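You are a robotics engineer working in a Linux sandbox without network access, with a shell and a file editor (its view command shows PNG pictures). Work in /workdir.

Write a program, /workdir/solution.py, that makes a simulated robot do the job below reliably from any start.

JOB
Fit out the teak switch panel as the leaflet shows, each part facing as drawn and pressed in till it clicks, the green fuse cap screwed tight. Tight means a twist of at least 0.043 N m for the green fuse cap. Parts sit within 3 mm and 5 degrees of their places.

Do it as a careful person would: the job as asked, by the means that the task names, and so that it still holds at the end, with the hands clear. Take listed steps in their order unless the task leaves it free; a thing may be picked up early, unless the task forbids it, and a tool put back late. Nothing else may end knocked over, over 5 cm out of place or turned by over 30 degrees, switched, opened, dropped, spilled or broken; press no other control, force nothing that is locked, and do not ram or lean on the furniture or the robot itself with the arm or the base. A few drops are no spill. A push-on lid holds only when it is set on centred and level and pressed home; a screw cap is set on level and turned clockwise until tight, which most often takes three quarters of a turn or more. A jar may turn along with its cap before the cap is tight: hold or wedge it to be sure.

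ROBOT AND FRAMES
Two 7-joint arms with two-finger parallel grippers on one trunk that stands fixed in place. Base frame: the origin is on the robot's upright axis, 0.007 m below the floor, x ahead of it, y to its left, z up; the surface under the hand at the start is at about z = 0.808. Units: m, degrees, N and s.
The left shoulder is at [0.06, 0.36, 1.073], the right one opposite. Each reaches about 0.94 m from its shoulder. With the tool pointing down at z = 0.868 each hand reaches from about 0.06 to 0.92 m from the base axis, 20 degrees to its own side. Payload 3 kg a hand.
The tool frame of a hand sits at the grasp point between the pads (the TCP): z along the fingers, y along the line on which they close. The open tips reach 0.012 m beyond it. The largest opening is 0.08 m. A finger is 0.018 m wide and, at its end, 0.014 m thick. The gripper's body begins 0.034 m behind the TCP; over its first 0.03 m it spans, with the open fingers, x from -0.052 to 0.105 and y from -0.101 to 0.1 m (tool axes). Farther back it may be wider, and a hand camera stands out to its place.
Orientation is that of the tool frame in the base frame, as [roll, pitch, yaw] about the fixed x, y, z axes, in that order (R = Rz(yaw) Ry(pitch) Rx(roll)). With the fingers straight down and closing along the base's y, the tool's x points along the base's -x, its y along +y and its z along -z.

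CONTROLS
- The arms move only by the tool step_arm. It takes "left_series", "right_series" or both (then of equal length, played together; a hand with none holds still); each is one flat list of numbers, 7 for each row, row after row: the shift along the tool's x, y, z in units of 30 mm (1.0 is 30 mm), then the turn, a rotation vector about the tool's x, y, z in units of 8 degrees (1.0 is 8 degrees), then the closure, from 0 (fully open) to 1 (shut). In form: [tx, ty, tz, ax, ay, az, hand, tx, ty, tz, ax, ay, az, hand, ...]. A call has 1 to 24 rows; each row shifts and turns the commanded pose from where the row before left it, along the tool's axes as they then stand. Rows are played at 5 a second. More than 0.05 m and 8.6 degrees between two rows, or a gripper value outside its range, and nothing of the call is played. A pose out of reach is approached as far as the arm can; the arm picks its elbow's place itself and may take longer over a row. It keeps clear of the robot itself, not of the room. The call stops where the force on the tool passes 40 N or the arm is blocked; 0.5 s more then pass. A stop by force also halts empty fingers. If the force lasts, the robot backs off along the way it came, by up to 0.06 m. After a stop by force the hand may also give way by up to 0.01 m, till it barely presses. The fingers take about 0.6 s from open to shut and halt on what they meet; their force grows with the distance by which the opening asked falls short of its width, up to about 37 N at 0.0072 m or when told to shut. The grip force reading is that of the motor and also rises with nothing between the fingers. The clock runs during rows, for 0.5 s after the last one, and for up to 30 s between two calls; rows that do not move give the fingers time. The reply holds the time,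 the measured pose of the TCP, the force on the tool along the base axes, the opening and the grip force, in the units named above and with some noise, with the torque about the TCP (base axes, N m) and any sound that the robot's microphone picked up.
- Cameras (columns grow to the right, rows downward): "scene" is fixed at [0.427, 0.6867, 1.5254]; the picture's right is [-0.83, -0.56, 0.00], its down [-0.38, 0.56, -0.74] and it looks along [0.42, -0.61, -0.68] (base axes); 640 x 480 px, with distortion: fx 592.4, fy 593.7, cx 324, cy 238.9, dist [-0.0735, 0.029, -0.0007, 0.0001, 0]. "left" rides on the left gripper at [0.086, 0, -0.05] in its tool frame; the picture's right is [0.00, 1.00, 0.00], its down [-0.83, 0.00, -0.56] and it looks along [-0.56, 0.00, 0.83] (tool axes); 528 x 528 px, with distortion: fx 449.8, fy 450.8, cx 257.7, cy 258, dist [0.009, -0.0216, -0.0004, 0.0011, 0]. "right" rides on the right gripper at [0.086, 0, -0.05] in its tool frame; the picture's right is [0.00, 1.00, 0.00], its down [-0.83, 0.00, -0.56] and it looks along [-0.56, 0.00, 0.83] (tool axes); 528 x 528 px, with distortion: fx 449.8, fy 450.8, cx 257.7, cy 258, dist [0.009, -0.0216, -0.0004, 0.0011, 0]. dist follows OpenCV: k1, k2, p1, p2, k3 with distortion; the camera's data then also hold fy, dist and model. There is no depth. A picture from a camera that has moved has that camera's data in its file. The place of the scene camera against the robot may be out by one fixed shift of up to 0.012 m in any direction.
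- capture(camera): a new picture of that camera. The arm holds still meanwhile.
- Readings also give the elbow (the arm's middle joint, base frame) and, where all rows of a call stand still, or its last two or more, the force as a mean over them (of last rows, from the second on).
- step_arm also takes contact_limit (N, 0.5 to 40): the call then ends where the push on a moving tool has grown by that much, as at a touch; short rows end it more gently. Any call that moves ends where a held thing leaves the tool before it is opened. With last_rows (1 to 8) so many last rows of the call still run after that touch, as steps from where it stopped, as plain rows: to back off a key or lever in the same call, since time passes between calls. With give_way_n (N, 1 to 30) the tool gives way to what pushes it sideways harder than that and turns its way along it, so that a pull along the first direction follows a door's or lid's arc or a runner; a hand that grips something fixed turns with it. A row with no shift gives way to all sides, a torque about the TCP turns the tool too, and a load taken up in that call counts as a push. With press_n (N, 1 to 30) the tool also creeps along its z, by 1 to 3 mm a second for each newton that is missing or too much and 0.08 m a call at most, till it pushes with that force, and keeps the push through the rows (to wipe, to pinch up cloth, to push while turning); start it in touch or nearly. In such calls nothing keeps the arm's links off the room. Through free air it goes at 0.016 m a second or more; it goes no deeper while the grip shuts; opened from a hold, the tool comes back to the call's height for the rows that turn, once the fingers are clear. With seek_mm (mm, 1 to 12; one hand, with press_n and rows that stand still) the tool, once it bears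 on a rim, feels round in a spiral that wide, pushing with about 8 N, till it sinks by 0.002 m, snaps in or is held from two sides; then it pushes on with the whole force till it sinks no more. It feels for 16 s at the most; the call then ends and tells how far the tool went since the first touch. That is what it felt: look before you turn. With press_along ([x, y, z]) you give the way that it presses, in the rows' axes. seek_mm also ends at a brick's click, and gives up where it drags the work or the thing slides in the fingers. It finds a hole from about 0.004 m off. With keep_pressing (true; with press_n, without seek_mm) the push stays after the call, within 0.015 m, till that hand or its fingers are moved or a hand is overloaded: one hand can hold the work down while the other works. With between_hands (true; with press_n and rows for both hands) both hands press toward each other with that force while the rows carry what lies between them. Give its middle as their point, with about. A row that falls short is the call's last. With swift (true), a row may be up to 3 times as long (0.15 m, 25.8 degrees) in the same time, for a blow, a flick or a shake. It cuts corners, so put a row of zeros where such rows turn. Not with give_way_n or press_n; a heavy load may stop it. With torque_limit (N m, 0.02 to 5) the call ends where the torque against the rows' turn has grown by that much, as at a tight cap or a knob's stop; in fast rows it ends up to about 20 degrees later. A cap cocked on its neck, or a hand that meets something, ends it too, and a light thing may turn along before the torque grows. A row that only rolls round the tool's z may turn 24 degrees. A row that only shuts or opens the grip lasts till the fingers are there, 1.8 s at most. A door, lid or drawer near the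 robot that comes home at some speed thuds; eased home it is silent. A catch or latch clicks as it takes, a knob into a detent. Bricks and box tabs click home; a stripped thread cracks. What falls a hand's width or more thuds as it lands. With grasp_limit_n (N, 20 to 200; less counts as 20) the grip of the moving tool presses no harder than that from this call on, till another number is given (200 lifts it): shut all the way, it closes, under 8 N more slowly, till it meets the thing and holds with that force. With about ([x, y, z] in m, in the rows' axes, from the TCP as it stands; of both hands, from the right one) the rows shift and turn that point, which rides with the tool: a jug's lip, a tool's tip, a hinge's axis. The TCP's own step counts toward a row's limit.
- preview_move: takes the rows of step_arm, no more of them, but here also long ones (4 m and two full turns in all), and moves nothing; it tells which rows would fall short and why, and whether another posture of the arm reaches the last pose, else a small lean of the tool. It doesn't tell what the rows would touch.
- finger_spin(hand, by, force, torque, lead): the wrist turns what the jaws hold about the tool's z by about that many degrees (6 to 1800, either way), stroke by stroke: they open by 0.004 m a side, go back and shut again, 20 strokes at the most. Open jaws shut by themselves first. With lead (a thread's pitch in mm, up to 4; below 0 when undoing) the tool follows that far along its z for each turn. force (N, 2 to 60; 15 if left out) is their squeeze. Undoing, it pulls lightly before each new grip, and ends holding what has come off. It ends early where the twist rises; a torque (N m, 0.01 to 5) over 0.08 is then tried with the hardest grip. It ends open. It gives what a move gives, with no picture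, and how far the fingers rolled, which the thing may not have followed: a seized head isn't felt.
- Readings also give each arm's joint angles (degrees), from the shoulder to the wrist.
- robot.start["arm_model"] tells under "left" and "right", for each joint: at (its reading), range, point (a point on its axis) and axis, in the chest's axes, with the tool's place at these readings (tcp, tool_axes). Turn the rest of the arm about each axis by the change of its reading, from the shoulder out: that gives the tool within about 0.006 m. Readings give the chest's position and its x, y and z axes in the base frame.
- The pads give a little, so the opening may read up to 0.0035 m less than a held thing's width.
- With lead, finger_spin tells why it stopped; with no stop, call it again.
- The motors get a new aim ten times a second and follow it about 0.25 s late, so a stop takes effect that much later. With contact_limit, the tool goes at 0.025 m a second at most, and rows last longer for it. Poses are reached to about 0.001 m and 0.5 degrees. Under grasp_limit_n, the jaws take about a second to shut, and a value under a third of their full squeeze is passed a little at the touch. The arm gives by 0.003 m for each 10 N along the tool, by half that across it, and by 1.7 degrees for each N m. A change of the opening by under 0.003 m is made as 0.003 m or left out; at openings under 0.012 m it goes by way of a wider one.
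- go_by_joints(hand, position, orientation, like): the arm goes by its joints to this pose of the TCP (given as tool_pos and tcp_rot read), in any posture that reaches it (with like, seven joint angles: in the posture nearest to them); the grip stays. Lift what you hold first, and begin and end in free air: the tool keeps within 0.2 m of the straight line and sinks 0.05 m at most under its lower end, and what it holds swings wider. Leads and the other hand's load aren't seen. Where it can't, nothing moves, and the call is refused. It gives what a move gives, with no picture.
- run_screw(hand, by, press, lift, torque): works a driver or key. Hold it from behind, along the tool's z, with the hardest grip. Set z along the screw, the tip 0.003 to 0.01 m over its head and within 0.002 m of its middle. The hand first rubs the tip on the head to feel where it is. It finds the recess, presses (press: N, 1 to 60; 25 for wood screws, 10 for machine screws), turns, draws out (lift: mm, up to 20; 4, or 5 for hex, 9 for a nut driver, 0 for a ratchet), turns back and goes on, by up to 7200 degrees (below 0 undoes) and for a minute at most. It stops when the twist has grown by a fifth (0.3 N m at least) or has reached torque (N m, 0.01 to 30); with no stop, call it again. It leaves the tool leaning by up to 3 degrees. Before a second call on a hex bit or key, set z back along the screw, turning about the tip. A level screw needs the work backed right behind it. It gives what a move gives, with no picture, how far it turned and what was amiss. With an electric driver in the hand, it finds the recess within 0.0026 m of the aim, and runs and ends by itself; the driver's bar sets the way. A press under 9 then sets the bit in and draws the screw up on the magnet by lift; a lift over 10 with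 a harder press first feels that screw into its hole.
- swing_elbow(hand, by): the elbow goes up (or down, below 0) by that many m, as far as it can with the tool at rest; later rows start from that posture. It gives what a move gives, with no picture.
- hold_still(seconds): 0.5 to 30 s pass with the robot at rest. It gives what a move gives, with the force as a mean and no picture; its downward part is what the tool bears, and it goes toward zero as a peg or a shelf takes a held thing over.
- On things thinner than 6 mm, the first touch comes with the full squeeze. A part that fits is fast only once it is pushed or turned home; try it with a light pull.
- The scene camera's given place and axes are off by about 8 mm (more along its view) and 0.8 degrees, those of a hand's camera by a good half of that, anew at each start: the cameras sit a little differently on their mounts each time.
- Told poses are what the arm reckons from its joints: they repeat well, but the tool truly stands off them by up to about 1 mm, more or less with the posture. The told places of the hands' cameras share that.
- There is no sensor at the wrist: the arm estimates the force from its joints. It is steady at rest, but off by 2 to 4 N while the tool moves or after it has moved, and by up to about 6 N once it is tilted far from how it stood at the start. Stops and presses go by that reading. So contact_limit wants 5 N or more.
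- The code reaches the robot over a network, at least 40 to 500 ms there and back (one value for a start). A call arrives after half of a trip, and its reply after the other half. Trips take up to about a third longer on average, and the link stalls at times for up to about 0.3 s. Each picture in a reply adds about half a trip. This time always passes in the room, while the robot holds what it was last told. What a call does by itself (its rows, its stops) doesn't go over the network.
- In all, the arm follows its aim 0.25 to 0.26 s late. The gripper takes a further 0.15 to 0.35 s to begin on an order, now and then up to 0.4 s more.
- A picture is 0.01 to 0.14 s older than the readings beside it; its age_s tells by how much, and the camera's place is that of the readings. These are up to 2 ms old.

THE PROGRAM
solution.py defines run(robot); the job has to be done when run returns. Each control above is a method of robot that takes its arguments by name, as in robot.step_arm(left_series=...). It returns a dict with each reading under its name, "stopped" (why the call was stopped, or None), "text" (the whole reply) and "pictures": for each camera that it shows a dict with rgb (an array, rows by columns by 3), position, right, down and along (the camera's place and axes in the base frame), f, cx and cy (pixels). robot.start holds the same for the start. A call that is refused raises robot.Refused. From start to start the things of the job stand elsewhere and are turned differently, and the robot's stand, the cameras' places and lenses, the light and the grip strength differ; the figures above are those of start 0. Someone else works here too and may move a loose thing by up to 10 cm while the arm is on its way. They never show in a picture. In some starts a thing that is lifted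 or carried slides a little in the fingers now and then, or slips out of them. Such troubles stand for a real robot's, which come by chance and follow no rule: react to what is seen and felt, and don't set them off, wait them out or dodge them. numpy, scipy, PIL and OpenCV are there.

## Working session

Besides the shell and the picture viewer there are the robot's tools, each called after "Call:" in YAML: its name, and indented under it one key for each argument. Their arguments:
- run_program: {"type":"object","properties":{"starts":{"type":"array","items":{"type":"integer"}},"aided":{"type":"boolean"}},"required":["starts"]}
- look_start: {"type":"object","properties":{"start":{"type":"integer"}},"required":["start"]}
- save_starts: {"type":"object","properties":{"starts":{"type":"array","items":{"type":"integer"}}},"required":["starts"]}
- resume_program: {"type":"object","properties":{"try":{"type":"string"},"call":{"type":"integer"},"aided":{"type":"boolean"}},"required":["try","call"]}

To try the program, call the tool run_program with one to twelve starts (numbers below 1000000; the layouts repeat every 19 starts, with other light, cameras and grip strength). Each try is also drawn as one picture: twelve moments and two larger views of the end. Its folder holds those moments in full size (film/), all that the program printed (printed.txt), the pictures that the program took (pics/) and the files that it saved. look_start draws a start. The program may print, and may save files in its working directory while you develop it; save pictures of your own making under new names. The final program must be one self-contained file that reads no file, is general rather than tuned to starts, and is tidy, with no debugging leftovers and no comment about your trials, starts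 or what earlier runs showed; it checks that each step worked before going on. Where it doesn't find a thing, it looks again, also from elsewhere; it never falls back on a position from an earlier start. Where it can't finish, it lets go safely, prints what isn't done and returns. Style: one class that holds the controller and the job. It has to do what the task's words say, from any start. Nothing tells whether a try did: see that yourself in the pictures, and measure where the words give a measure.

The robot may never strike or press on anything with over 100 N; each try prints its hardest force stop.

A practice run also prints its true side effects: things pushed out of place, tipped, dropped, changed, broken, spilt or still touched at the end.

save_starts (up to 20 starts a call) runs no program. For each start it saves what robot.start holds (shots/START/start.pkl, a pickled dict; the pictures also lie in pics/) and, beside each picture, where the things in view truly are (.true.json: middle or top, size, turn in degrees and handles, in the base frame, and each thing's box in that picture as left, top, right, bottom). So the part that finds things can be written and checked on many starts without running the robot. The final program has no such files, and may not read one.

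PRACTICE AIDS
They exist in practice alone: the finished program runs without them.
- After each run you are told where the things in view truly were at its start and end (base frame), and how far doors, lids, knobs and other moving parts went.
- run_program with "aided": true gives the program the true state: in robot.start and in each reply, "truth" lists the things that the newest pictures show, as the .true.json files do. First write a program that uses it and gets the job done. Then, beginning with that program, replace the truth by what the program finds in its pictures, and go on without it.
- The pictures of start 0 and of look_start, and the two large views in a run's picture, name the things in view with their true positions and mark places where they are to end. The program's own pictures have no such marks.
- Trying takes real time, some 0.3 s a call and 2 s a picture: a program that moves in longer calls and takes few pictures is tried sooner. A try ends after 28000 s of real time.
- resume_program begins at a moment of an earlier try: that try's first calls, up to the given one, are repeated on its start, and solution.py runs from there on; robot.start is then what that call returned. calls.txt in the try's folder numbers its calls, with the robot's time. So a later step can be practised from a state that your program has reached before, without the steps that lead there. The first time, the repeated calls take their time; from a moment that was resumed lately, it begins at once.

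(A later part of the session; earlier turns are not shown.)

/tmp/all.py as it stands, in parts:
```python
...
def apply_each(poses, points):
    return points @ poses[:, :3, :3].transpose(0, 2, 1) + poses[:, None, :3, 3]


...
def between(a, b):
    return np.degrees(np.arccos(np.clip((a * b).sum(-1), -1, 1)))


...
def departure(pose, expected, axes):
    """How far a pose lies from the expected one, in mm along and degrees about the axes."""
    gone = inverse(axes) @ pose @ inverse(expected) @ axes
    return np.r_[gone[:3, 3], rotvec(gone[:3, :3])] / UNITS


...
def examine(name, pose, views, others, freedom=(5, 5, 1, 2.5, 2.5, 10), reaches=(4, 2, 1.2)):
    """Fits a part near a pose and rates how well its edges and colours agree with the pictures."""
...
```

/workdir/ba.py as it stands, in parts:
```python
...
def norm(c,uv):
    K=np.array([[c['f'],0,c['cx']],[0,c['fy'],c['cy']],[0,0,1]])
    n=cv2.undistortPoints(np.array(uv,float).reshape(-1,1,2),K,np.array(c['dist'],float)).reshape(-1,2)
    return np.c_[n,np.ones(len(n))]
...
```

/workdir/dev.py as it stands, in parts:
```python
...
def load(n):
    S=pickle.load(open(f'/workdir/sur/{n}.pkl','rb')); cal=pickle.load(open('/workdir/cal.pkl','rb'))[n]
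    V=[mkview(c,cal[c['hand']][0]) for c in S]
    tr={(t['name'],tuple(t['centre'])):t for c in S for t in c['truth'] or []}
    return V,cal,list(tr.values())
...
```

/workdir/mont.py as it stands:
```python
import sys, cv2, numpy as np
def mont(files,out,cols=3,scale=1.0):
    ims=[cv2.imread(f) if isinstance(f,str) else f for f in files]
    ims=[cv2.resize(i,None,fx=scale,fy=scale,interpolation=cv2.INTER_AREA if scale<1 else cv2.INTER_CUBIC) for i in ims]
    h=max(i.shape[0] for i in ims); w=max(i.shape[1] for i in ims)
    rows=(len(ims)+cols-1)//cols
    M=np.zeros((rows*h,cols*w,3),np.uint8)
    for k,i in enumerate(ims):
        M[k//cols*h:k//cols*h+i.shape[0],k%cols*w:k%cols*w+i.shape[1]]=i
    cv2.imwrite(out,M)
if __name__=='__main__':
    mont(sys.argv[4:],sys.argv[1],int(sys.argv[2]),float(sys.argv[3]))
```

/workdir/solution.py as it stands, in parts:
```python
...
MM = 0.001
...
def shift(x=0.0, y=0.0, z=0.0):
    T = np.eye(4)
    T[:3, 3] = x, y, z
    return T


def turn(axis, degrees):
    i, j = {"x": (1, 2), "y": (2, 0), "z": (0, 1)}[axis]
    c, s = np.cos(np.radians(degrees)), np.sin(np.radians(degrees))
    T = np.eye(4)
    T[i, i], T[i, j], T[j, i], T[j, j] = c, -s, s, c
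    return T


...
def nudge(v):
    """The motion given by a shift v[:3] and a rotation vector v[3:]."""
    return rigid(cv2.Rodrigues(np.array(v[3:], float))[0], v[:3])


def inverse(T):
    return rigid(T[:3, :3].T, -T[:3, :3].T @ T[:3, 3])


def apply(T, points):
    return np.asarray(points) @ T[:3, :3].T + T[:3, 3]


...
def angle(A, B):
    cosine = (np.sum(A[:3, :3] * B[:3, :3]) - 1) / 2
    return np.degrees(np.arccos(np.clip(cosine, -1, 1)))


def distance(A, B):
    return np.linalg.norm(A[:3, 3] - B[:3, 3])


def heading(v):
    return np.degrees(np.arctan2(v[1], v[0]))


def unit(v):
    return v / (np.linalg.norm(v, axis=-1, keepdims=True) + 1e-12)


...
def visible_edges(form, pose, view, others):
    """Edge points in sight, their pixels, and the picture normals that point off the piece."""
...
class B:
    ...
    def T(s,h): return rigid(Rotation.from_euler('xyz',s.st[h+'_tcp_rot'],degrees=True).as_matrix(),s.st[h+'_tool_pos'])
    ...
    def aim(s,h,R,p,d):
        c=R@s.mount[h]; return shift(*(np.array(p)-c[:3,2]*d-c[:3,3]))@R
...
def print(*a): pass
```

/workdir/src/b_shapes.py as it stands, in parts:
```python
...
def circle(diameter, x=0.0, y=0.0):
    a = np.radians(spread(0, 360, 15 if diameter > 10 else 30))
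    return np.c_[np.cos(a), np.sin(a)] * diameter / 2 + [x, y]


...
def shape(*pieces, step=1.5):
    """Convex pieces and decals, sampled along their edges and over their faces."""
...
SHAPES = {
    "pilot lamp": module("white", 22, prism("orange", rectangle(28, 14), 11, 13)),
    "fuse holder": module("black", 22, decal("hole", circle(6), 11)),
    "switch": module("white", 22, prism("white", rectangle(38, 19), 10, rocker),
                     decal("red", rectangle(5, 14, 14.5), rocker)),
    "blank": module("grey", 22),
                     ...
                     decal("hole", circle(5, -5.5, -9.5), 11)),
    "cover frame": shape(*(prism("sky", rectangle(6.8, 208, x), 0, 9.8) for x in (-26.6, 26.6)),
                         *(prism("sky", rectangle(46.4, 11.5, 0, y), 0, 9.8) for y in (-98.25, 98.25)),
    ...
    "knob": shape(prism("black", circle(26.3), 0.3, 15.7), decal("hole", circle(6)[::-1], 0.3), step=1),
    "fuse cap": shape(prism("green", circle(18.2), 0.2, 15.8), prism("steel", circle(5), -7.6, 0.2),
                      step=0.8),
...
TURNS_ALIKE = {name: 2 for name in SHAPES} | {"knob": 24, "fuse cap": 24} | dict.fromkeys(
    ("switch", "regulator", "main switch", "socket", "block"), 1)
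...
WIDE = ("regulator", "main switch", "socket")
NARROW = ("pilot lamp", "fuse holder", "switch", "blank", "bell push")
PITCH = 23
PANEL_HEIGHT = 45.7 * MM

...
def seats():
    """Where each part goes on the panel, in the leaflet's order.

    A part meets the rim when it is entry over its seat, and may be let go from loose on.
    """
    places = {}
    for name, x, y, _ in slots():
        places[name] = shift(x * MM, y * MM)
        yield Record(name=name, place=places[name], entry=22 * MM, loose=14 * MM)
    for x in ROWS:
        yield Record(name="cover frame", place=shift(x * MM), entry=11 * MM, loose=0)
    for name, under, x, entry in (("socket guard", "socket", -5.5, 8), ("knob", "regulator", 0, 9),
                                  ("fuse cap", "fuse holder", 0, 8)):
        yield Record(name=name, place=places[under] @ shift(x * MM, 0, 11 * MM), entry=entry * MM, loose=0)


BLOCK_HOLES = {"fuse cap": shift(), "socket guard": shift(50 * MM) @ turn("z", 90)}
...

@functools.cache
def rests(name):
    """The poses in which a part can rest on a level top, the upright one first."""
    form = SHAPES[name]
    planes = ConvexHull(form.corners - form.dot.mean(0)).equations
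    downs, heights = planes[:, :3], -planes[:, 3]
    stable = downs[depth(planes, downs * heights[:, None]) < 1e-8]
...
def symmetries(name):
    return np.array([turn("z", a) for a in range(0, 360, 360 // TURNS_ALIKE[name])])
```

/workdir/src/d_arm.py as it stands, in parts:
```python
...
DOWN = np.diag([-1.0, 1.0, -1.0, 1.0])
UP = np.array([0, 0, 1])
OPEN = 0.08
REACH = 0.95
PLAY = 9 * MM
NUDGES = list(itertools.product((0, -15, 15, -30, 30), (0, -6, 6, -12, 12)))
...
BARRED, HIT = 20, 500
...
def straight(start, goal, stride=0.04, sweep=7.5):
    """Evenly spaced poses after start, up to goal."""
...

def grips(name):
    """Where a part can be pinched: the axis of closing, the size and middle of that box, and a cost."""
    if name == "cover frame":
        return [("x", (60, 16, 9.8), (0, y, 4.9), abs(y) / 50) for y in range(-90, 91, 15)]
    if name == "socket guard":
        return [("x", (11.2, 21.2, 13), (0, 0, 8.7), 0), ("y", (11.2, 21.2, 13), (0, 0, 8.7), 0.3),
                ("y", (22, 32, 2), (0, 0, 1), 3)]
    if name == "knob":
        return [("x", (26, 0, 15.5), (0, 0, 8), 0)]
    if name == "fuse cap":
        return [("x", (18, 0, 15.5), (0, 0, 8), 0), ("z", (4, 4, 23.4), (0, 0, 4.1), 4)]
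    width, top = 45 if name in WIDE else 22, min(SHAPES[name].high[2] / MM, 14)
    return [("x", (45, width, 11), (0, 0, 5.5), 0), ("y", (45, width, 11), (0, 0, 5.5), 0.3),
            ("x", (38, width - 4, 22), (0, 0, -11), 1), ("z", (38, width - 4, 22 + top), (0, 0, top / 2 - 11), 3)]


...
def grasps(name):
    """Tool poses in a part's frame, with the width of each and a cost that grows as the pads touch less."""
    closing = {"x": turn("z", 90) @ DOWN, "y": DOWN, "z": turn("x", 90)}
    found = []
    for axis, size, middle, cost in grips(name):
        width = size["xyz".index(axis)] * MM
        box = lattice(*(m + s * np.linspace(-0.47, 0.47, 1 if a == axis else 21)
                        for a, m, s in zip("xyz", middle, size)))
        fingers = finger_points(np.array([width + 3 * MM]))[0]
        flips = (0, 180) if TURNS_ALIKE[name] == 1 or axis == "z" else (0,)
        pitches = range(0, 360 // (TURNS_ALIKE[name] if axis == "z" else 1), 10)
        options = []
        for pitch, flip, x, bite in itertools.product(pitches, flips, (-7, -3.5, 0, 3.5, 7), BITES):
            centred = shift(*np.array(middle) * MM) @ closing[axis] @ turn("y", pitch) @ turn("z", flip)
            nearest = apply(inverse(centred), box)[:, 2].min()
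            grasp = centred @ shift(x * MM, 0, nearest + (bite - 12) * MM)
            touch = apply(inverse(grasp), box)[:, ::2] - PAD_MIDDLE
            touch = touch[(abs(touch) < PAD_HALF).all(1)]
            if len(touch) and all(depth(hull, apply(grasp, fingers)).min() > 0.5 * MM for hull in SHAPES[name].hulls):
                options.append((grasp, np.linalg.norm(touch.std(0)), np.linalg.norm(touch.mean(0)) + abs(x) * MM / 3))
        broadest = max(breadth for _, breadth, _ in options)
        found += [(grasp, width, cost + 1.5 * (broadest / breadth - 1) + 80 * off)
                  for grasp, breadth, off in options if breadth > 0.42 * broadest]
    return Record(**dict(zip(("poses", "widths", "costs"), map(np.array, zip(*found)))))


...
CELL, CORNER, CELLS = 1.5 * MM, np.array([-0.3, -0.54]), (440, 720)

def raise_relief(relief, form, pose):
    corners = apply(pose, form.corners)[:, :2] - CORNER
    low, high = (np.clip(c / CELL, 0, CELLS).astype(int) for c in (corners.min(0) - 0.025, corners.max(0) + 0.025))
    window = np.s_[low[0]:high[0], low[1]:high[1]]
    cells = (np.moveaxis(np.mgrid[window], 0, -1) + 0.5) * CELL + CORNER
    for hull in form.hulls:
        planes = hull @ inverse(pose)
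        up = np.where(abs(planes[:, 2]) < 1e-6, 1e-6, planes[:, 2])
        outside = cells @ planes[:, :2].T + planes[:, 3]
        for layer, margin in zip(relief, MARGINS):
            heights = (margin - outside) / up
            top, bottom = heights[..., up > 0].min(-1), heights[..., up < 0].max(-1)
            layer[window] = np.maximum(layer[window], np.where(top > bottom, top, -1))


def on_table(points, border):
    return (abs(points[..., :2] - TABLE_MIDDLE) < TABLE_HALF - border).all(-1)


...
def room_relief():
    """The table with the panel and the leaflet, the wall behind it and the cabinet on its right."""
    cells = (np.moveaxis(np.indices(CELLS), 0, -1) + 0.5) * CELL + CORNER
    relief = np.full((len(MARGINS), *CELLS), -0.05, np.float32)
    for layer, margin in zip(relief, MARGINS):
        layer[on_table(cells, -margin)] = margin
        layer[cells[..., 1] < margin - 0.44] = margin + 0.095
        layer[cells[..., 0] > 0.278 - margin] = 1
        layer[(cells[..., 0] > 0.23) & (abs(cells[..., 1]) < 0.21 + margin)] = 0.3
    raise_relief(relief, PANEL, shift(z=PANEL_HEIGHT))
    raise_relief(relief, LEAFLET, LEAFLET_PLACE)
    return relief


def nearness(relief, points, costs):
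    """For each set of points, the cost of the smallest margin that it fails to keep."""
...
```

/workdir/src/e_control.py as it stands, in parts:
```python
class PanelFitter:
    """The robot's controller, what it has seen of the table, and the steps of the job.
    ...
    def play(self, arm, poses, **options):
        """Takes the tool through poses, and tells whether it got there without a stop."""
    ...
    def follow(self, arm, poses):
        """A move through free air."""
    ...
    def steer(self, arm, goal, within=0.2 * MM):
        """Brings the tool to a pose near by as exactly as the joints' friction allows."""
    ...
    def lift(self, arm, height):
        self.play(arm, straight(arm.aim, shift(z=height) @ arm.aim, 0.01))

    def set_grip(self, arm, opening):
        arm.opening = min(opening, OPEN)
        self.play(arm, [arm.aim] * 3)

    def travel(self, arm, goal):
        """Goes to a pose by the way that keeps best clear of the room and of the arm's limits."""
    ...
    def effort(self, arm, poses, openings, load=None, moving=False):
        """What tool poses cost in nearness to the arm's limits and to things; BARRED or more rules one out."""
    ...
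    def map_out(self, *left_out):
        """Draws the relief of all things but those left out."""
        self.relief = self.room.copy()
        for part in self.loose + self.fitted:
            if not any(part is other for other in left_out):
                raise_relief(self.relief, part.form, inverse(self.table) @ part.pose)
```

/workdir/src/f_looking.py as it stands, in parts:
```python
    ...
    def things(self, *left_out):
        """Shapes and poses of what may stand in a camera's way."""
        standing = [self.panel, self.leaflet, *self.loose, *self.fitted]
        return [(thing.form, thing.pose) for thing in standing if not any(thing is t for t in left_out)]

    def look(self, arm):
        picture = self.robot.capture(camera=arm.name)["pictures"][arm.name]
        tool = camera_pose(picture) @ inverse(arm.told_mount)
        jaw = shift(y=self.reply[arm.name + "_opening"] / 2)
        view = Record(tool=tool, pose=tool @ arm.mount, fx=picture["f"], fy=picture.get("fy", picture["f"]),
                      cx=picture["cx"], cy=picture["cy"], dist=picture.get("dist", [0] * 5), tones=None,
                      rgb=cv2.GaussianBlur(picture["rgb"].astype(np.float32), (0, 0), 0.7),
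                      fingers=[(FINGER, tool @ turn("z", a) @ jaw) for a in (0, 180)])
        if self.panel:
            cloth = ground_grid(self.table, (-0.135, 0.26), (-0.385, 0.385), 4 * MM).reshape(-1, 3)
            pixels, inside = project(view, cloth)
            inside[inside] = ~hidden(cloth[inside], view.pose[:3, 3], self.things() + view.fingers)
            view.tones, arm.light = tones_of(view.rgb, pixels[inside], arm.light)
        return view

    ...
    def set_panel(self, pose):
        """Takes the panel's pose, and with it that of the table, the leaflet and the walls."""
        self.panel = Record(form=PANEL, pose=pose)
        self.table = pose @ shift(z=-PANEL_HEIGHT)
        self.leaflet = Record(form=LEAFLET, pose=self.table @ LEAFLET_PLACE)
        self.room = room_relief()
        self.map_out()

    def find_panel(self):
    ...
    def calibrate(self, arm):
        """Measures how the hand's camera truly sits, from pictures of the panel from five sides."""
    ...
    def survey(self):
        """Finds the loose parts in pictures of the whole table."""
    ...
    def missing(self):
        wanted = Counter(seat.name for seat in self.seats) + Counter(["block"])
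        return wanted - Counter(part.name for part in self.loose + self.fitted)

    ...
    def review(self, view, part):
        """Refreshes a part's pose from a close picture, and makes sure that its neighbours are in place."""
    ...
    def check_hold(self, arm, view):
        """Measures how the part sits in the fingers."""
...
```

```bash
cd /workdir && cat > src/g_planning.py <<'E'
    # Planning.

    def stations(self, part):
        """Poses in which a part can be set down for a new grip, and what each costs."""
        found = [(block.pose @ BLOCK_HOLES[part.name], 0) for block in self.loose
                 if block.name == "block" and part.name in BLOCK_HOLES]
        cells = relief_cells()
        free = (self.relief[0] < 3 * MM) & on_table(cells, 0.02) & (cells[..., 0] < 0.14)
        room = cv2.distanceTransform(free.astype(np.uint8), cv2.DIST_L2, 5) * CELL
        merit = np.minimum(room, 0.05) - 0.03 * cells[..., 0] - (room < 0.02)
        for _ in range(7):
            spot = cells.reshape(-1, 2)[merit.argmax()]
            merit[np.linalg.norm(cells - spot, axis=-1) < 0.08] -= 0.5
            for rest in rests(part.name):
                if rest[2, 2] < -0.1 or part.name in NARROW + WIDE and abs(rest[2, 0]) > 0.5:
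                    continue
                if part.name == "fuse cap" and rest[2, 2] > 0.1:
                    continue
                span = 360 // TURNS_ALIKE[part.name] if rest[2, 2] > 0.999 else 360
                poses = np.array([shift(*spot) @ turn("z", yaw) @ rest for yaw in range(0, span, 30)])
                points = apply_each(poses, part.form.edge[::4]) * [1, 1, 0] + [0, 0, 14.5 * MM]
                costs = nearness(self.relief, points, (HIT, HIT, HIT, 1)) + 2 * (part.name == "socket guard")
                costs += HIT * ~on_table(points, 0.015).all(1)
                found += [(self.table @ pose, cost) for pose, cost in zip(poses, costs) if cost < BARRED]
        return [pose for pose, _ in found], np.array([cost for _, cost in found])

    def holdings(self, part, pose, holds, nudges=NUDGES[:1]):
        """For each arm and grasp, the cost, tool pose and opening of the best way to hold a part at a pose.

        With nudges, the closing fingers may twist the part and push it aside.
        """
        middle, corners = shift(*apply(pose, part.form.middle)), apply(pose, part.form.corners)
        ways = list(itertools.product(nudges, symmetries(part.name)))
        tools = np.array([middle @ turn("z", twist) @ inverse(middle) @ pose @ alike @ holds @ shift(y=offset * MM)
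                          for (twist, offset), alike in ways])
        x, y, z = np.moveaxis(tools[..., 2, :3], -1, 0)
        steep = (z < -0.05) & (x > -0.65) & (abs(y) < 0.2)
        openings = np.full(steep.shape, np.inf)
        openings[steep] = opening_for(tools[steep], corners)
        costs = np.full((len(self.arms), *steep.shape), np.inf)
        for cost, arm in zip(costs, self.arms):
            near = (openings < OPEN + 3 * MM) & (np.linalg.norm(tools[..., :3, 3] - arm.shoulder, axis=-1) < REACH)
            if near.any():
                cost[near] = self.effort(arm, tools[near], openings[near]) + 2 * (1 + z[near]) ** 4
        costs += [[abs(twist) / 4 + abs(offset) / 2] for (twist, offset), _ in ways]
        best = costs.argmin(1), np.arange(len(holds))
        return Record(costs=costs.min(1), tools=tools[best], openings=openings[best])

    def plan(self, part, seat, holder=None):
        """The cheapest way to bring a part to its seat, with new grips on the way where they help.

        The result tells how the part is to be picked up, and where it is to go first.
        """
        self.map_out(part)
        holds, widths, faults = grasps(part.name)
        if holder:
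            holds, widths, faults = np.r_[holds, [part.grasp]], np.r_[widths, part.width], np.r_[faults, HIT]
        elif part.name in ROUND:
            part.pose = part.pose @ turn("z", heading(part.pose[2]))
        first = self.holdings(part, part.pose, holds)
        picks = first.costs + faults
        if holder:
            picks[:] = np.inf
            picks[int(holder is self.arms[1]), -1] = 0
        slant = between(-holds[:, :3, 2], UP)
        sight = between(unit(holds[:, :3, :3] @ self.arms[0].mount[:3, 3]), UP)
        places = [self.panel.pose @ seat.place @ shift(z=seat.loose)]
        last = self.holdings(part, places[0], holds).costs + (slant / 45) ** 2 + ((sight - 60) / 10).clip(0) ** 2
        options = last[None]
        if (picks + options).min() > 4.5:
            if not holder:
                first = self.holdings(part, part.pose, holds, NUDGES)
                picks = first.costs + faults
            useful = (faults < 1.6) | (picks.min(0) < picks.min() + 1.5)
            stations, fees = self.stations(part)
            places += stations
            there = np.full((len(stations), *last.shape), np.inf, np.float32)
            for costs, station in zip(there, stations):
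                costs[:, useful] = self.holdings(part, station, holds[useful]).costs
            for _ in range(3):
                onward = (there + faults + options.min(0)).min((1, 2))
                options = np.r_[last[None], there + (onward + fees + 3)[:, None, None]]
        totals = picks + options
        place, arm, hold = np.unravel_index(totals.argmin(), totals.shape)
        tool = self.holdings(part, places[place], holds[[hold]]).tools[arm, 0]
        return Record(cost=totals.min(), part=part, arm=self.arms[arm], pick=first.tools[arm, hold],
                      opening=first.openings[arm, hold], grasp=holds[hold], width=widths[hold],
                      place=tool @ inverse(holds[hold]), final=place == 0)

E
cat > src/h_job.py <<'E'
    # Handling parts.

    def hover(self, arm, tool, target):
        """Takes a picture of a thing from a little above and behind a tool pose."""
        poses = np.array([shift(z=up * MM) @ tool @ shift(z=-back * MM)
                          for up in (20, 35, 50, 70, 100) for back in (10, 25, 40, 55, 75)])
        seen = apply_each(np.linalg.inv(poses @ arm.mount), apply(target.pose, [target.form.middle]))[:, 0]
        self.map_out()
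        arm.opening = OPEN
        costs = self.effort(arm, poses, np.full(len(poses), OPEN), moving=True)
        self.travel(arm, poses[np.argmin(costs + 20 * (seen[:, 1] / seen[:, 2]) ** 2 + 30 * seen[:, 2])])
        return self.look(arm)

    def pick(self, plan):
        """Picks a part up, unless a close look shows that a new plan is needed."""
        arm, part = plan.arm, plan.part
        name, planned = part.name, part.pose
        self.review(self.hover(arm, plan.pick, part), part)
        if part.name != name or distance(part.pose, planned) > 3 * MM or angle(part.pose, planned) > 8:
            return False
        tool = part.pose @ inverse(planned) @ plan.pick
        arm.opening = min(plan.opening, OPEN)
        self.follow(arm, straight(arm.aim, shift(z=0.028) @ tool, 0.015))
        if self.lower(arm, tool, 3 * MM) > 4 * MM:
            raise RuntimeError(f"the fingers met something over the {name}")
        self.set_grip(arm, 0)
        width = self.reply[arm.name + "_opening"]
        if width < plan.width - 5 * MM:
            raise RuntimeError(f"the fingers missed the {name}")
        part.grasp, part.width, arm.held = plan.grasp, max(width, plan.width), part
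        self.loose = [other for other in self.loose if other is not part]
        self.lift(arm, 0.045)
        self.check_hold(arm, self.look(arm))
        return True

    def release(self, arm):
        part = arm.held
        part.pose, part.views = self.tool(arm) @ inverse(part.grasp), []
        arm.aim = self.tool(arm)
        self.set_grip(arm, opening_for(part.grasp, part.form.corners))
        arm.held = None
        self.loose.append(part)
        self.lift(arm, 0.04)

    def put_down(self, arm, place):
        part = arm.held
        self.travel(arm, shift(z=0.025) @ place @ part.grasp)
        self.check_hold(arm, self.look(arm))
        self.follow(arm, straight(arm.aim, shift(z=0.012) @ place @ part.grasp, 0.01))
        if self.lower(arm, place @ part.grasp, 1.5 * MM) > 4 * MM:
            raise RuntimeError(f"something lies where the {part.name} was to be set down")
        self.release(arm)

    def insert(self, arm, host, place, entry, depth):
        """Feeds the held part, from entry over its place on the host, by depth into the opening there."""
        part = arm.held
        self.travel(arm, shift(z=entry + 0.016) @ host.pose @ place @ part.grasp)
        for attempt in range(3):
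            view = self.look(arm)
            self.check_hold(arm, view)
            rim = shift(z=entry) @ self.sight(view, host, part) @ place @ part.grasp
            self.steer(arm, shift(z=2 * MM) @ rim)
            self.lower(arm, shift(z=-2 * MM - depth) @ arm.aim, 0.8 * MM)
            if rim[2, 3] - self.tool(arm)[2, 3] < 3 * MM and attempt:
                self.play(arm, [arm.aim] * 3, press_n=8, seek_mm=3, press_along=list(-arm.aim[2, :3]))
                arm.aim = self.tool(arm)
            if rim[2, 3] - self.tool(arm)[2, 3] > 3 * MM:
                return self.release(arm)
            self.lift(arm, 0.012)
        raise RuntimeError(f"the {part.name} does not go in")

    def press(self, seat, part):
        """Presses a part home with the fingertips."""
        place = self.panel.pose @ seat.place
        opening, height = (v * MM for v in PRESS_SPOTS.get(part.name, (0, part.form.high[2] / MM)))
        tips = np.array([shift(z=height + 4 * MM) @ turn("z", yaw) @ DOWN @ turn("y", pitch)
                         @ shift(5 * MM * np.sign(pitch), 0, -8 * MM)
                         for yaw in range(90, 450, 180 if part.name == "cover frame" else 15)
                         for pitch in range(-30, 31, 10)])
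        self.map_out(part)
        costs = [self.effort(arm, shift(z=0.01) @ place @ tips, np.full(len(tips), opening))
                 + [angle(arm.aim, place @ tip) / 100 + 8 * (1 + tip[2, 2]) for tip in tips]
                 + 2 * distance(arm.aim, place) for arm in self.arms]
        arm, tip = np.unravel_index(np.argmin(costs), np.shape(costs))
        arm, tip = self.arms[arm], tips[tip]
        view = self.hover(arm, place @ tip, part)
        place = self.sight(view, self.panel) @ seat.place
        self.check_seated(view, part, place)
        arm.opening = opening
        self.follow(arm, straight(arm.aim, shift(z=0.012) @ place @ tip, 0.012))
        self.lower(arm, shift(z=-4 * MM) @ place @ tip, 1.5 * MM)
        for _ in range(12):
            push = self.reply[arm.name + "_force"][2]
            if "snap" in self.sounds or push > 33:
                break
            self.play(arm, [shift(z=(push - 41) / 9 * MM) @ arm.aim] * 2)
        self.lift(arm, 0.04)
        if "snap" not in self.sounds:
            raise RuntimeError(f"the {part.name} did not click")

    # The job.

    def choose(self, seat):
        """The plan for the handiest loose part that suits a seat."""
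        best = Record(cost=HIT)
        for part in sorted(self.loose, key=lambda part: part.pose[0, 3] - part.pose[2, 2]):
            if part.name == seat.name and best.cost > 8:
                best = min(best, self.plan(part, seat), key=lambda plan: plan.cost)
        if best.cost >= HIT:
            raise RuntimeError(f"no {seat.name} can be taken hold of")
        return best

    def bring(self, seat):
        """Brings a part into a seat, loosely."""
        for _ in range(8):
            plan = self.choose(seat)
            if not self.pick(plan):
                continue
            arm, part = plan.arm, plan.part
            plan = self.plan(part, seat, arm)
            if plan.cost >= HIT:
                raise RuntimeError(f"the {part.name} sits awkwardly in the fingers")
            if plan.final:
                host = next((other for other in self.fitted if other.name == seat.host), self.panel)
                place = inverse(host.pose) @ shift(z=-seat.loose) @ plan.place
                self.sounds = ""
                self.insert(arm, host, place, seat.entry, seat.entry - seat.loose)
                return part
            block = next((other for other in self.loose if other.name == "block"), None)
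            if block and part.name in BLOCK_HOLES and distance(block.pose @ BLOCK_HOLES[part.name], plan.place) < MM:
                self.insert(arm, block, inverse(block.pose) @ plan.place, seat.entry, seat.entry)
            else:
                self.put_down(arm, plan.place)
        raise RuntimeError(f"the {seat.name} does not come to lie well")

    def fill(self, seat):
        part = self.bring(seat)
        part.pose = self.panel.pose @ seat.place
        if part.name != "fuse cap":
            self.press(seat, part)
        self.loose = [other for other in self.loose if other is not part]
        self.fitted.append(part)

    def get_ready(self):
        self.find_panel()
        poses = [self.calibrate(arm) for arm in self.arms]
        self.set_panel(poses[0] @ nudge(departure(*poses[::-1], poses[0]) * UNITS / 2))
        self.survey()

    def work(self):
        if self.panel is None:
            self.get_ready()
        for seat in self.seats[len(self.fitted):]:
            self.fill(seat)


def run(robot):
    PanelFitter(robot).work()
E
python - <<'E'
p='src/d_arm.py'; s=open(p).read()
s=s.replace('''    return Record(**dict(zip(("poses", "widths", "costs"), map(np.array, zip(*found)))))
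''','''    return [np.array(column) for column in zip(*found)]


def opening_for(tools, corners):
    """How far the fingers have to open to pass a part's corners."""
    closing = tools[..., :3, 1]
    sideways = closing @ corners.T - (closing * tools[..., :3, 3]).sum(-1, keepdims=True)
    return 2 * abs(sideways).max(-1) + PLAY
''')
s=s.replace('''def raise_relief''','''@functools.cache
def relief_cells():
    return (np.moveaxis(np.indices(CELLS), 0, -1) + 0.5) * CELL + CORNER


def raise_relief''')
s=s.replace('''    cells = (np.moveaxis(np.mgrid[window], 0, -1) + 0.5) * CELL + CORNER
''','''    cells = relief_cells()[window]
''').replace('''    cells = (np.moveaxis(np.indices(CELLS), 0, -1) + 0.5) * CELL + CORNER
    relief =''','''    cells = relief_cells()
    relief =''')
s=s.replace('''def grips(name):''','''# The opening and the height at which fingertips press a part that is not pressed at its highest point.
PRESS_SPOTS = {"regulator": (14, 11), "bell push": (20, 11), "cover frame": (50, 9.8)}


def grips(name):''')
open(p,'w').write(s)
p='src/b_shapes.py'; s=open(p).read()
s=s.replace('''PITCH = 23
''','''ROUND = ("knob", "fuse cap")
PITCH = 23
''')
s=s.replace('entry=22 * MM, loose=14 * MM)','entry=22 * MM, loose=14 * MM, host=None)').replace('entry=11 * MM, loose=0)','entry=11 * MM, loose=2 * MM, host=None)').replace('entry=entry * MM, loose=0)','entry=entry * MM, loose=MM,\n                     host=under)')
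open(p,'w').write(s)
p='src/e_control.py'; s=open(p).read()
s=s.replace('''    def set_grip''','''    def lower(self, arm, goal, stride):
        """Goes toward a pose till something is touched, and tells how far over it that ended."""
        if not self.play(arm, straight(arm.aim, goal, stride) + [goal], contact_limit=8):
            self.play(arm, [arm.aim])
        return self.tool(arm)[2, 3] - goal[2, 3]

    def set_grip''')
open(p,'w').write(s)
p='src/f_looking.py'; s=open(p).read()
s+='''    def sight(self, view, host, *carried):
        """The pose of the panel, the block or a fitted part, as the arm that took a close picture reckons it."""
        others = [(part.form, part.pose) for part in carried]
        pose = host.pose
        if any(host is part for part in self.fitted):
            pose = self.sight(view, self.panel, *carried) @ inverse(self.panel.pose) @ pose
        plain = Record(**vars(view) | {"tones": None})
        return fit(host.form, pose, [plain], (1.5, 1.5, 1, 0.15, 0.15, 0.4), self.things(host) + others,
                   reaches=(2, 1, 0.6)).pose

    def check_seated(self, view, part, place):
        seen = examine(part.name, shift(z=1.5 * MM) @ place, [view], self.things(part), (1, 1, 3, 2, 2, 2), (3, 1.5, 0.7))
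        if seen.colour + 2 * seen.support < 0.9 or distance(seen.pose, place) > 8 * MM or angle(seen.pose, place) > 6:
            raise RuntimeError(f"the {part.name} does not stand in its seat")

'''
open(p,'w').write(s)
E
cat > devtail.py <<'E'


# ---------------------------------------------------------------- development only
import pickle, time, traceback, os
np.set_printoptions(precision=1, suppress=True, linewidth=200)
_L = open('log.txt', 'w'); _S = Record(calls=0, depth=0, pics=0)
def log(*a):
    print(' ' * _S.depth + ' '.join(str(x) for x in a), file=_L, flush=True)
def _tl(T): return '%.0f%s' % (between(T[:3, 2], -UP), 'v' if T[2, 0] < -.1 else '')
def _mm(J, T): return (apply(inverse(J.table), T[:3, 3]) / MM).round(1)
class _Robot:
    def __init__(s, r): s.r = r; s.start = r.start; s.Refused = r.Refused
    def __getattr__(s, k):
        def f(**kw):
            _S.calls += 1
            r = getattr(s.r, k)(**kw)
            h = 'left' if 'left_series' in kw or kw.get('hand') == 'left' else 'right'
            if r.get('truth'): _S.truth = r['truth']
            if k != 'capture' and k != 'preview_move':
                extra = [l for l in r['text'].split('\n') if l and not l.startswith(('left', 'right', 'chest', 'clock', 'stops so'))]
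                opt = {a: b for a, b in kw.items() if 'series' not in a and a != 'press_along'}
                F = np.array(r[h + '_force'])
                if opt or r['stopped'] or np.linalg.norm(F) > 7 or any('heard' in l for l in extra):
                    log('#%d' % _S.calls, k if k != 'step_arm' else '', h[0], opt, np.array(r[h + '_tool_pos']) / MM, 'F', F, 'op %.1f' % (r[h + '_opening'] / MM), '|', ' '.join(extra)[:260])
            return r
        return f
def _overlay(view, things, name):
    im = cv2.resize((255 * (np.clip(view.rgb[..., ::-1], 0, 255) / 255) ** .8).astype(np.uint8), None, fx=1.5, fy=1.5, interpolation=cv2.INTER_CUBIC)
    for form, pose, others in things:
        for a in (visible_edges(form, pose, view, others)[2] + .5) * 1.5 - .5:
            cv2.circle(im, tuple((a * 16).round().astype(int)), 10, (255, 0, 255), -1, cv2.LINE_AA, 4)
    cv2.imwrite('o%04d_%s.jpg' % (_S.calls, name), im[::-1, ::-1])
def _wrap(name, before=None, after=None):
    inner = getattr(PanelFitter, name)
    def outer(J, *a, **k):
        memo = before(J, *a) if before else None
        _S.depth += 1
        try:
            r = inner(J, *a, **k)
        except RuntimeError as e:
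            _S.depth -= 1
            if not hasattr(e, 'told'): e.told = 1; log('!!', name, '#%d' % _S.calls, e); print('!!', name, '#%d' % _S.calls, e)
            raise
        _S.depth -= 1
        if after: after(J, r, memo, *a)
        return r
    setattr(PanelFitter, name, outer)
_fit = fit
def fit(*a, **k):
    _S.fit = _fit(*a, **k); return _S.fit
def _state(J):
    slim = lambda p: {k: v for k, v in vars(p).items() if k not in ('views', 'form')}
    return dict(panel=J.panel and J.panel.pose, loose=[slim(p) for p in J.loose], fitted=[slim(p) for p in J.fitted],
                arms=[dict(vars(a), held=a.held and slim(a.held)) for a in J.arms])
def _restore(J, st):
    fat = lambda d: Record(**d, views=[], form=SHAPES[d['name']])
    J.loose = [fat(d) for d in st['loose']]; J.fitted = [fat(d) for d in st['fitted']]
    J.arms = [Record(**dict(a, held=a['held'] and fat(a['held']))) for a in st['arms']]
    J.set_panel(st['panel'])
def _looked(J, v, m, arm):
    d = {k: x for k, x in vars(v).items() if k not in ('rgb', 'tones', 'fingers')}
    pickle.dump(dict(view=d, opening=J.reply[arm.name + '_opening'], hand=arm.name, state=_state(J), jpg=cv2.imencode('.jpg', v.rgb.round().astype(np.uint8), [1, 97])[1], truth=getattr(_S, 'truth', None)), open('v%04d.pkl' % _S.calls, 'wb'))
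_wrap('look', None, _looked)
def _fill(J, seat):
    log('== seat', len(J.fitted), seat.name, '#%d' % _S.calls, 'cpu %.0f' % time.process_time())
    pickle.dump(dict(_state(J), call=_S.calls), open('s%02d.pkl' % len(J.fitted), 'wb'))
_wrap('fill', _fill)
_wrap('survey', None, lambda J, r, m, *a: log('survey: missing', dict(J.missing()), [(p.name, _mm(J, p.pose)[:2].round().tolist(), round(p.pose[2, 2], 1)) for p in J.loose]))
_wrap('pick', lambda J, p: log('pick', '#%d' % _S.calls, p.arm.name, p.part.name, _mm(J, p.part.pose), 'cost %.1f w %.0f/%.0f' % (p.cost, p.width / MM, p.opening / MM), _tl(p.pick), '>', _tl(p.place @ p.grasp), 'final' if p.final else _mm(J, p.place), 'tcp', p.grasp[:3, 3] / MM))
def _rev(J, r, m, view, part):
    log('review', '#%d' % _S.calls, part.name, departure(part.pose, m, shift(*m[:3, 3])), 'sup %.2f col %.2f' % (_S.fit.support, getattr(_S.fit, 'colour', 9)))
    _overlay(view, [(part.form, part.pose, J.things(part))], 'review')
_wrap('review', lambda J, v, p: p.pose, _rev)
def _hold(J, r, m, arm, view):
    p = arm.held
    log('hold', '#%d' % _S.calls, departure(inverse(p.grasp), inverse(m), np.eye(4)), 'sup %.2f n %d' % (_S.fit.support, _S.fit.seen), 'op %.1f' % (J.reply[arm.name + '_opening'] / MM))
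    _overlay(view, [(p.form, p.pose, [])], 'hold')
_wrap('check_hold', lambda J, arm, v: arm.held.grasp, _hold)
def _sight(J, r, m, view, host, *c):
    log('sight', getattr(host, 'name', 'panel'), departure(r, host.pose, host.pose).round(2).tolist(), 'sup %.2f n %d' % (_S.fit.support, _S.fit.seen))
    _overlay(view, [(host.form, r, J.things(host) + [(p.form, p.pose) for p in c])] + [(p.form, p.pose, []) for p in c], 'sight')
_wrap('sight', None, _sight)
def _seated(J, r, m, view, part, place):
    log('seated', '#%d' % _S.calls, departure(_S.fit.pose, place, place), 'sup %.2f col %.2f' % (_S.fit.support, _S.fit.colour))
_wrap('check_seated', None, _seated)
_wrap('steer', None, lambda J, r, m, arm, goal, *a: log('steer', '#%d' % _S.calls, goal[:3, 3] / MM, departure(J.tool(arm), goal, shift(*goal[:3, 3])).round(2).tolist()))
_wrap('put_down', lambda J, arm, place: log('put', '#%d' % _S.calls, _mm(J, place), 'up %.1f' % place[2, 2], _tl(place @ arm.held.grasp)))
_wrap('insert', lambda J, arm, host, place, *a: log('insert', '#%d' % _S.calls, _tl(host.pose @ place @ arm.held.grasp)))
_wrap('press', lambda J, *a: log('press', '#%d' % _S.calls))
def run(robot):
    robot = _Robot(robot)
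    if RESUME:
        st = pickle.loads(RESUME); _S.calls = st['call']
        PanelFitter.new_arm = lambda *a: None
        J = PanelFitter(robot); _restore(J, st)
    else:
        J = PanelFitter(robot)
    try:
        (globals().get('experiment') or PanelFitter.work)(J)
    except Exception:
        print(traceback.format_exc()[-900:]); log(traceback.format_exc())
    print('fitted', len(J.fitted), 'calls', _S.calls, 'cpu %.0f' % time.process_time())
E
cat > build.py <<'E'
"""build.py [final | RUN SEAT [experiment.py]]"""
import glob,sys
s=''.join(open(f).read() for f in sorted(glob.glob('/workdir/src/*.py')))
a=sys.argv[1:]
if a!=['final']:
    s+=open('/workdir/devtail.py').read()
    s+='RESUME = %r\n'%(open(glob.glob(f'/workdir/runs/{a[0]}/**/s{int(a[1]):02d}.pkl',recursive=True)[0],'rb').read() if len(a)>1 else None)
    if len(a) in (1,3): s+=open(a[-1]).read()
    if len(a)>1:
        import pickle; print('resume at call',pickle.load(open(glob.glob(f'/workdir/runs/{a[0]}/**/s{int(a[1]):02d}.pkl',recursive=True)[0],'rb'))['call'])
compile(s,'solution.py','exec'); open('/workdir/solution.py','w').write(s)
E
python build.py && python t_plan.py 8 17; ls runs/009_start17
```

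```text
8 38s: pilot  0 l45/54:0>0 | fuse h 6 r45/54:4>5 l45/54:35v>50 | switch 5 l45/54:5>80 l45/54:0>0 | switch 4 l45/54:55>30v l45/54:0>0 | switch 5 l45/54:44>40v l45/54:0>0 | switch 5 l45/54:14v>70 l45/54:20>20 | regula 1 l45/54:30>30 | main s 1 r45/54:30>30 | blank 4 l45/54:25v>60 | switch 6 r45/54:24v>60 | socket 0 r45/54:0>0 | switch 9 r36/45:12>11 r45/54:25v>60 | bell p 14 l36/45:70>70 r45/54:75>10v | cover  2 l60/69:0>0 | cover  4 r60/69:20>20 | socket 1 r11/31:1>0 | knob 5 l26/35:50>50 | fuse c 8 r18/27:1>0 l18/27:40v>50
17 28s: pilot  3 r45/54:35v>50 | fuse h 6 r45/54:11v>70 | switch 3 r45/54:24v>60 | switch 7 r45/54:4>5 r45/54:75>10v | switch 5 l45/54:5>80 l45/54:0>0 | switch 1 l45/54:0>0 | regula 0 l45/54:1>0 | main s 1 r45/54:1>0 | blank 3 l45/54:24v>60 | switch 4 l45/54:24v>60 | socket 0 r45/54:20>20 | switch 4 l45/54:54>30v r45/54:10>10 | bell p 5 l45/54:15v>70 r45/54:10>10 | cover  2 r60/69:0>0 | cover  2 l60/69:10>10 | socket 1 r21/41:10>10 | knob 3 l26/35:28>30 | fuse c 12 r23/32:40>10 l18/27:40v>50
calls.txt
film
film.png
pics
printed.txt
shots.pkl
solution.py
```

Call:
run_program:
  starts: [17]

```text
start 17: the program ran to its end; ended at 200 s after 75 calls; force stops 0; side effects: none; picture: runs/010_start17/film.png
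truly, at the start (base frame, m): pilot lamp module middle [0.593, -0.132, 0.819], turned 44.0 degrees; fuse holder module middle [0.579, 0.023, 0.819], turned -173.0 degrees; white switch module middle [0.668, 0.221, 0.827], turned -111.0 degrees; white switch module middle [0.639, 0.282, 0.819], turned 79.0 degrees; white switch module middle [0.817, 0.221, 0.819], turned -57.0 degrees; white switch module middle [0.748, 0.38, 0.819], turned 85.0 degrees; fan regulator module middle [0.737, 0.223, 0.83], turned -98.0 degrees; red main switch module middle [0.733, -0.127, 0.827], turned 15.0 degrees; grey blank module middle [0.872, 0.403, 0.819], turned 58.0 degrees; white switch module middle [0.632, -0.211, 0.819], turned 116.0 degrees; socket module middle [0.661, -0.146, 0.825], turned 81.0 degrees; white switch module middle [0.577, -0.311, 0.819], turned 80.0 degrees; blue bell push module middle [0.725, 0.293, 0.819], turned -15.0 degrees; blue cover frame middle [0.896, 0.293, 0.813], turned -6.0 degrees; blue cover frame middle [0.825, -0.229, 0.813], turned -2.0 degrees; green fuse cap middle [0.633, -0.315, 0.817], turned 180.0 degrees
truly, at the end (base frame, m): pilot lamp module middle [0.758, 0.124, 0.865], turned 84.0 degrees; white switch module middle [0.668, 0.221, 0.827], turned -111.0 degrees; white switch module middle [0.639, 0.282, 0.819], turned 79.0 degrees; white switch module middle [0.817, 0.221, 0.819], turned -57.0 degrees; white switch module middle [0.748, 0.38, 0.819], turned 85.0 degrees; fan regulator module middle [0.737, 0.223, 0.83], turned -98.0 degrees; red main switch module middle [0.733, -0.127, 0.827], turned 15.0 degrees; grey blank module middle [0.872, 0.403, 0.819], turned 58.0 degrees; white switch module middle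 [0.632, -0.211, 0.819], turned 116.0 degrees; socket module middle [0.661, -0.146, 0.825], turned 81.0 degrees; white switch module middle [0.577, -0.311, 0.819], turned 80.0 degrees; blue bell push module middle [0.725, 0.293, 0.819], turned -15.0 degrees; blue cover frame middle [0.896, 0.293, 0.813], turned -6.0 degrees; blue cover frame middle [0.825, -0.229, 0.813], turned -2.0 degrees; green fuse cap middle [0.633, -0.315, 0.817], turned 180.0 degrees; black regulator knob middle [0.937, 0.373, 0.816], turned 18.0 degrees
!! check_seated #75 the pilot lamp does not stand in its seat
Traceback (most recent call last):
  File "solution.py", line 1485, in run
    (globals().get('experiment') or PanelFitter.work)(J)
    ~~~~~~~~~~~~~~~~~~~~~~~~~~~~~~~~~~~~~~~~~~~~~~~~~^^^
  File "solution.py", line 1382, in work
    self.fill(seat)
    ~~~~~~~~~^^^^^^
  File "solution.py", line 1425, in outer
    r = inner(J, *a, **k)
  File "solution.py", line 1368, in fill
    self.press(seat, part)
    ~~~~~~~~~~^^^^^^^^^^^^
  File "solution.py", line 1425, in outer
    r = inner(J, *a, **k)
  File "solution.py", line 1316, in press
    self.check_seated(view, part, place)
    ~~~~~~~~~~~~~~~~~^^^^^^^^^^^^^^^^^^^
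  File "solution.py", line 1425, in outer
    r = inner(J, *a, **k)
  File "solution.py", line 1138, in check_seated
    raise RuntimeError(f"the {part.name} does not stand in its seat")
RuntimeError: the pilot lamp does not stand in its seat

fitted 0 calls 75 cpu 40
```

```bash
cd /workdir/runs/010_start17 && ls | tr '\n' ' ' && cat log.txt | cut -c1-330 | head -40 && python ../../mont.py ../../v/m.png 3 0.6 o*.jpg
```

```text
calls.txt film film.png log.txt o0055_review.jpg o0061_hold.jpg o0064_hold.jpg o0064_sight.jpg o0075_sight.jpg pics printed.txt s00.pkl solution.py v0003.pkl v0005.pkl v0007.pkl v0009.pkl v0011.pkl v0013.pkl v0017.pkl v0019.pkl v0021.pkl v0023.pkl v0025.pkl v0027.pkl v0029.pkl v0031.pkl v0033.pkl v0035.pkl v0037.pkl v0041.pkl v0043.pkl v0045.pkl v0047.pkl v0049.pkl v0051.pkl v0055.pkl v0061.pkl v0064.pkl v0075.pkl survey: missing {} [('cover frame', [162.0, 263.0], np.float64(1.0)), ('cover frame', [143.0, -264.0], np.float64(1.0)), ('socket', [-28.0, -198.0], np.float64(1.0)), ('regulator', [11.0, 177.0], np.float64(1.0)), ('blank', [125.0, 365.0], np.float64(0.1)), ('knob', [196.0, 346.0], np.float64(-1.0)), ('switch', [7.0, 331.0], np.
== seat 0 pilot lamp #51 cpu 39
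 pick #51 left pilot lamp [-100.  -194.4   10.8] cost 3.6 w 45/54 25v > 60 final tcp [0.  5.2 8.5]
  review #55 pilot lamp [ 1.3  0.9  0.  -1.3  0.3 -0.1] sup 0.56 col 0.33
  #58  l {'contact_limit': 8} [ 585.7 -140.   824.7] F [-2.4  1.8 -1.8] op 54.0 | 
  hold #61 [ 0.3 -0.1 -1.2 -0.1  0.2 -0.4] sup 0.53 n 154 op 44.8
 insert #61 60
  hold #64 [ 0.6 -0.  -0.5  0.1 -0.4  0.1] sup 0.65 n 133 op 44.8
  sight panel [-0.12, 0.64, -0.09, 0.03, 0.05, 0.05] sup 0.86 n 738
  steer #70 [759.  128.6 885.1] [0.21, -0.37, -0.14, -0.12, -0.09, 0.08]
  #71  l {'contact_limit': 8} [759.2 128.2 876. ] F [-1.4  0.1  4.8] op 44.8 | 
 press #73
  sight panel [-0.0, 0.61, 0.56, -0.05, 0.03, 0.03] sup 0.70 n 397
  !! check_seated #75 the pilot lamp does not stand in its seat
Traceback (most recent call last):
  File "solution.py", line 1485, in run
    (globals().get('experiment') or PanelFitter.work)(J)
    ~~~~~~~~~~~~~~~~~~~~~~~~~~~~~~~~~~~~~~~~~~~~~~~~~^^^
  File "solution.py", line 1382, in work
    self.fill(seat)
    ~~~~~~~~~^^^^^^
  File "solution.py", line 1425, in outer
    r = inner(J, *a, **k)
  File "solution.py", line 1368, in fill
    self.press(seat, part)
    ~~~~~~~~~~^^^^^^^^^^^^
  File "solution.py", line 1425, in outer
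    r = inner(J, *a, **k)
  File "solution.py", line 1316, in press
    self.check_seated(view, part, place)
    ~~~~~~~~~~~~~~~~~^^^^^^^^^^^^^^^^^^^
  File "solution.py", line 1425, in outer
    r = inner(J, *a, **k)
  File "solution.py", line 1138, in check_seated
    raise RuntimeError(f"the {part.name} does not stand in its seat")
RuntimeError: the pilot lamp does not stand in its seat
```

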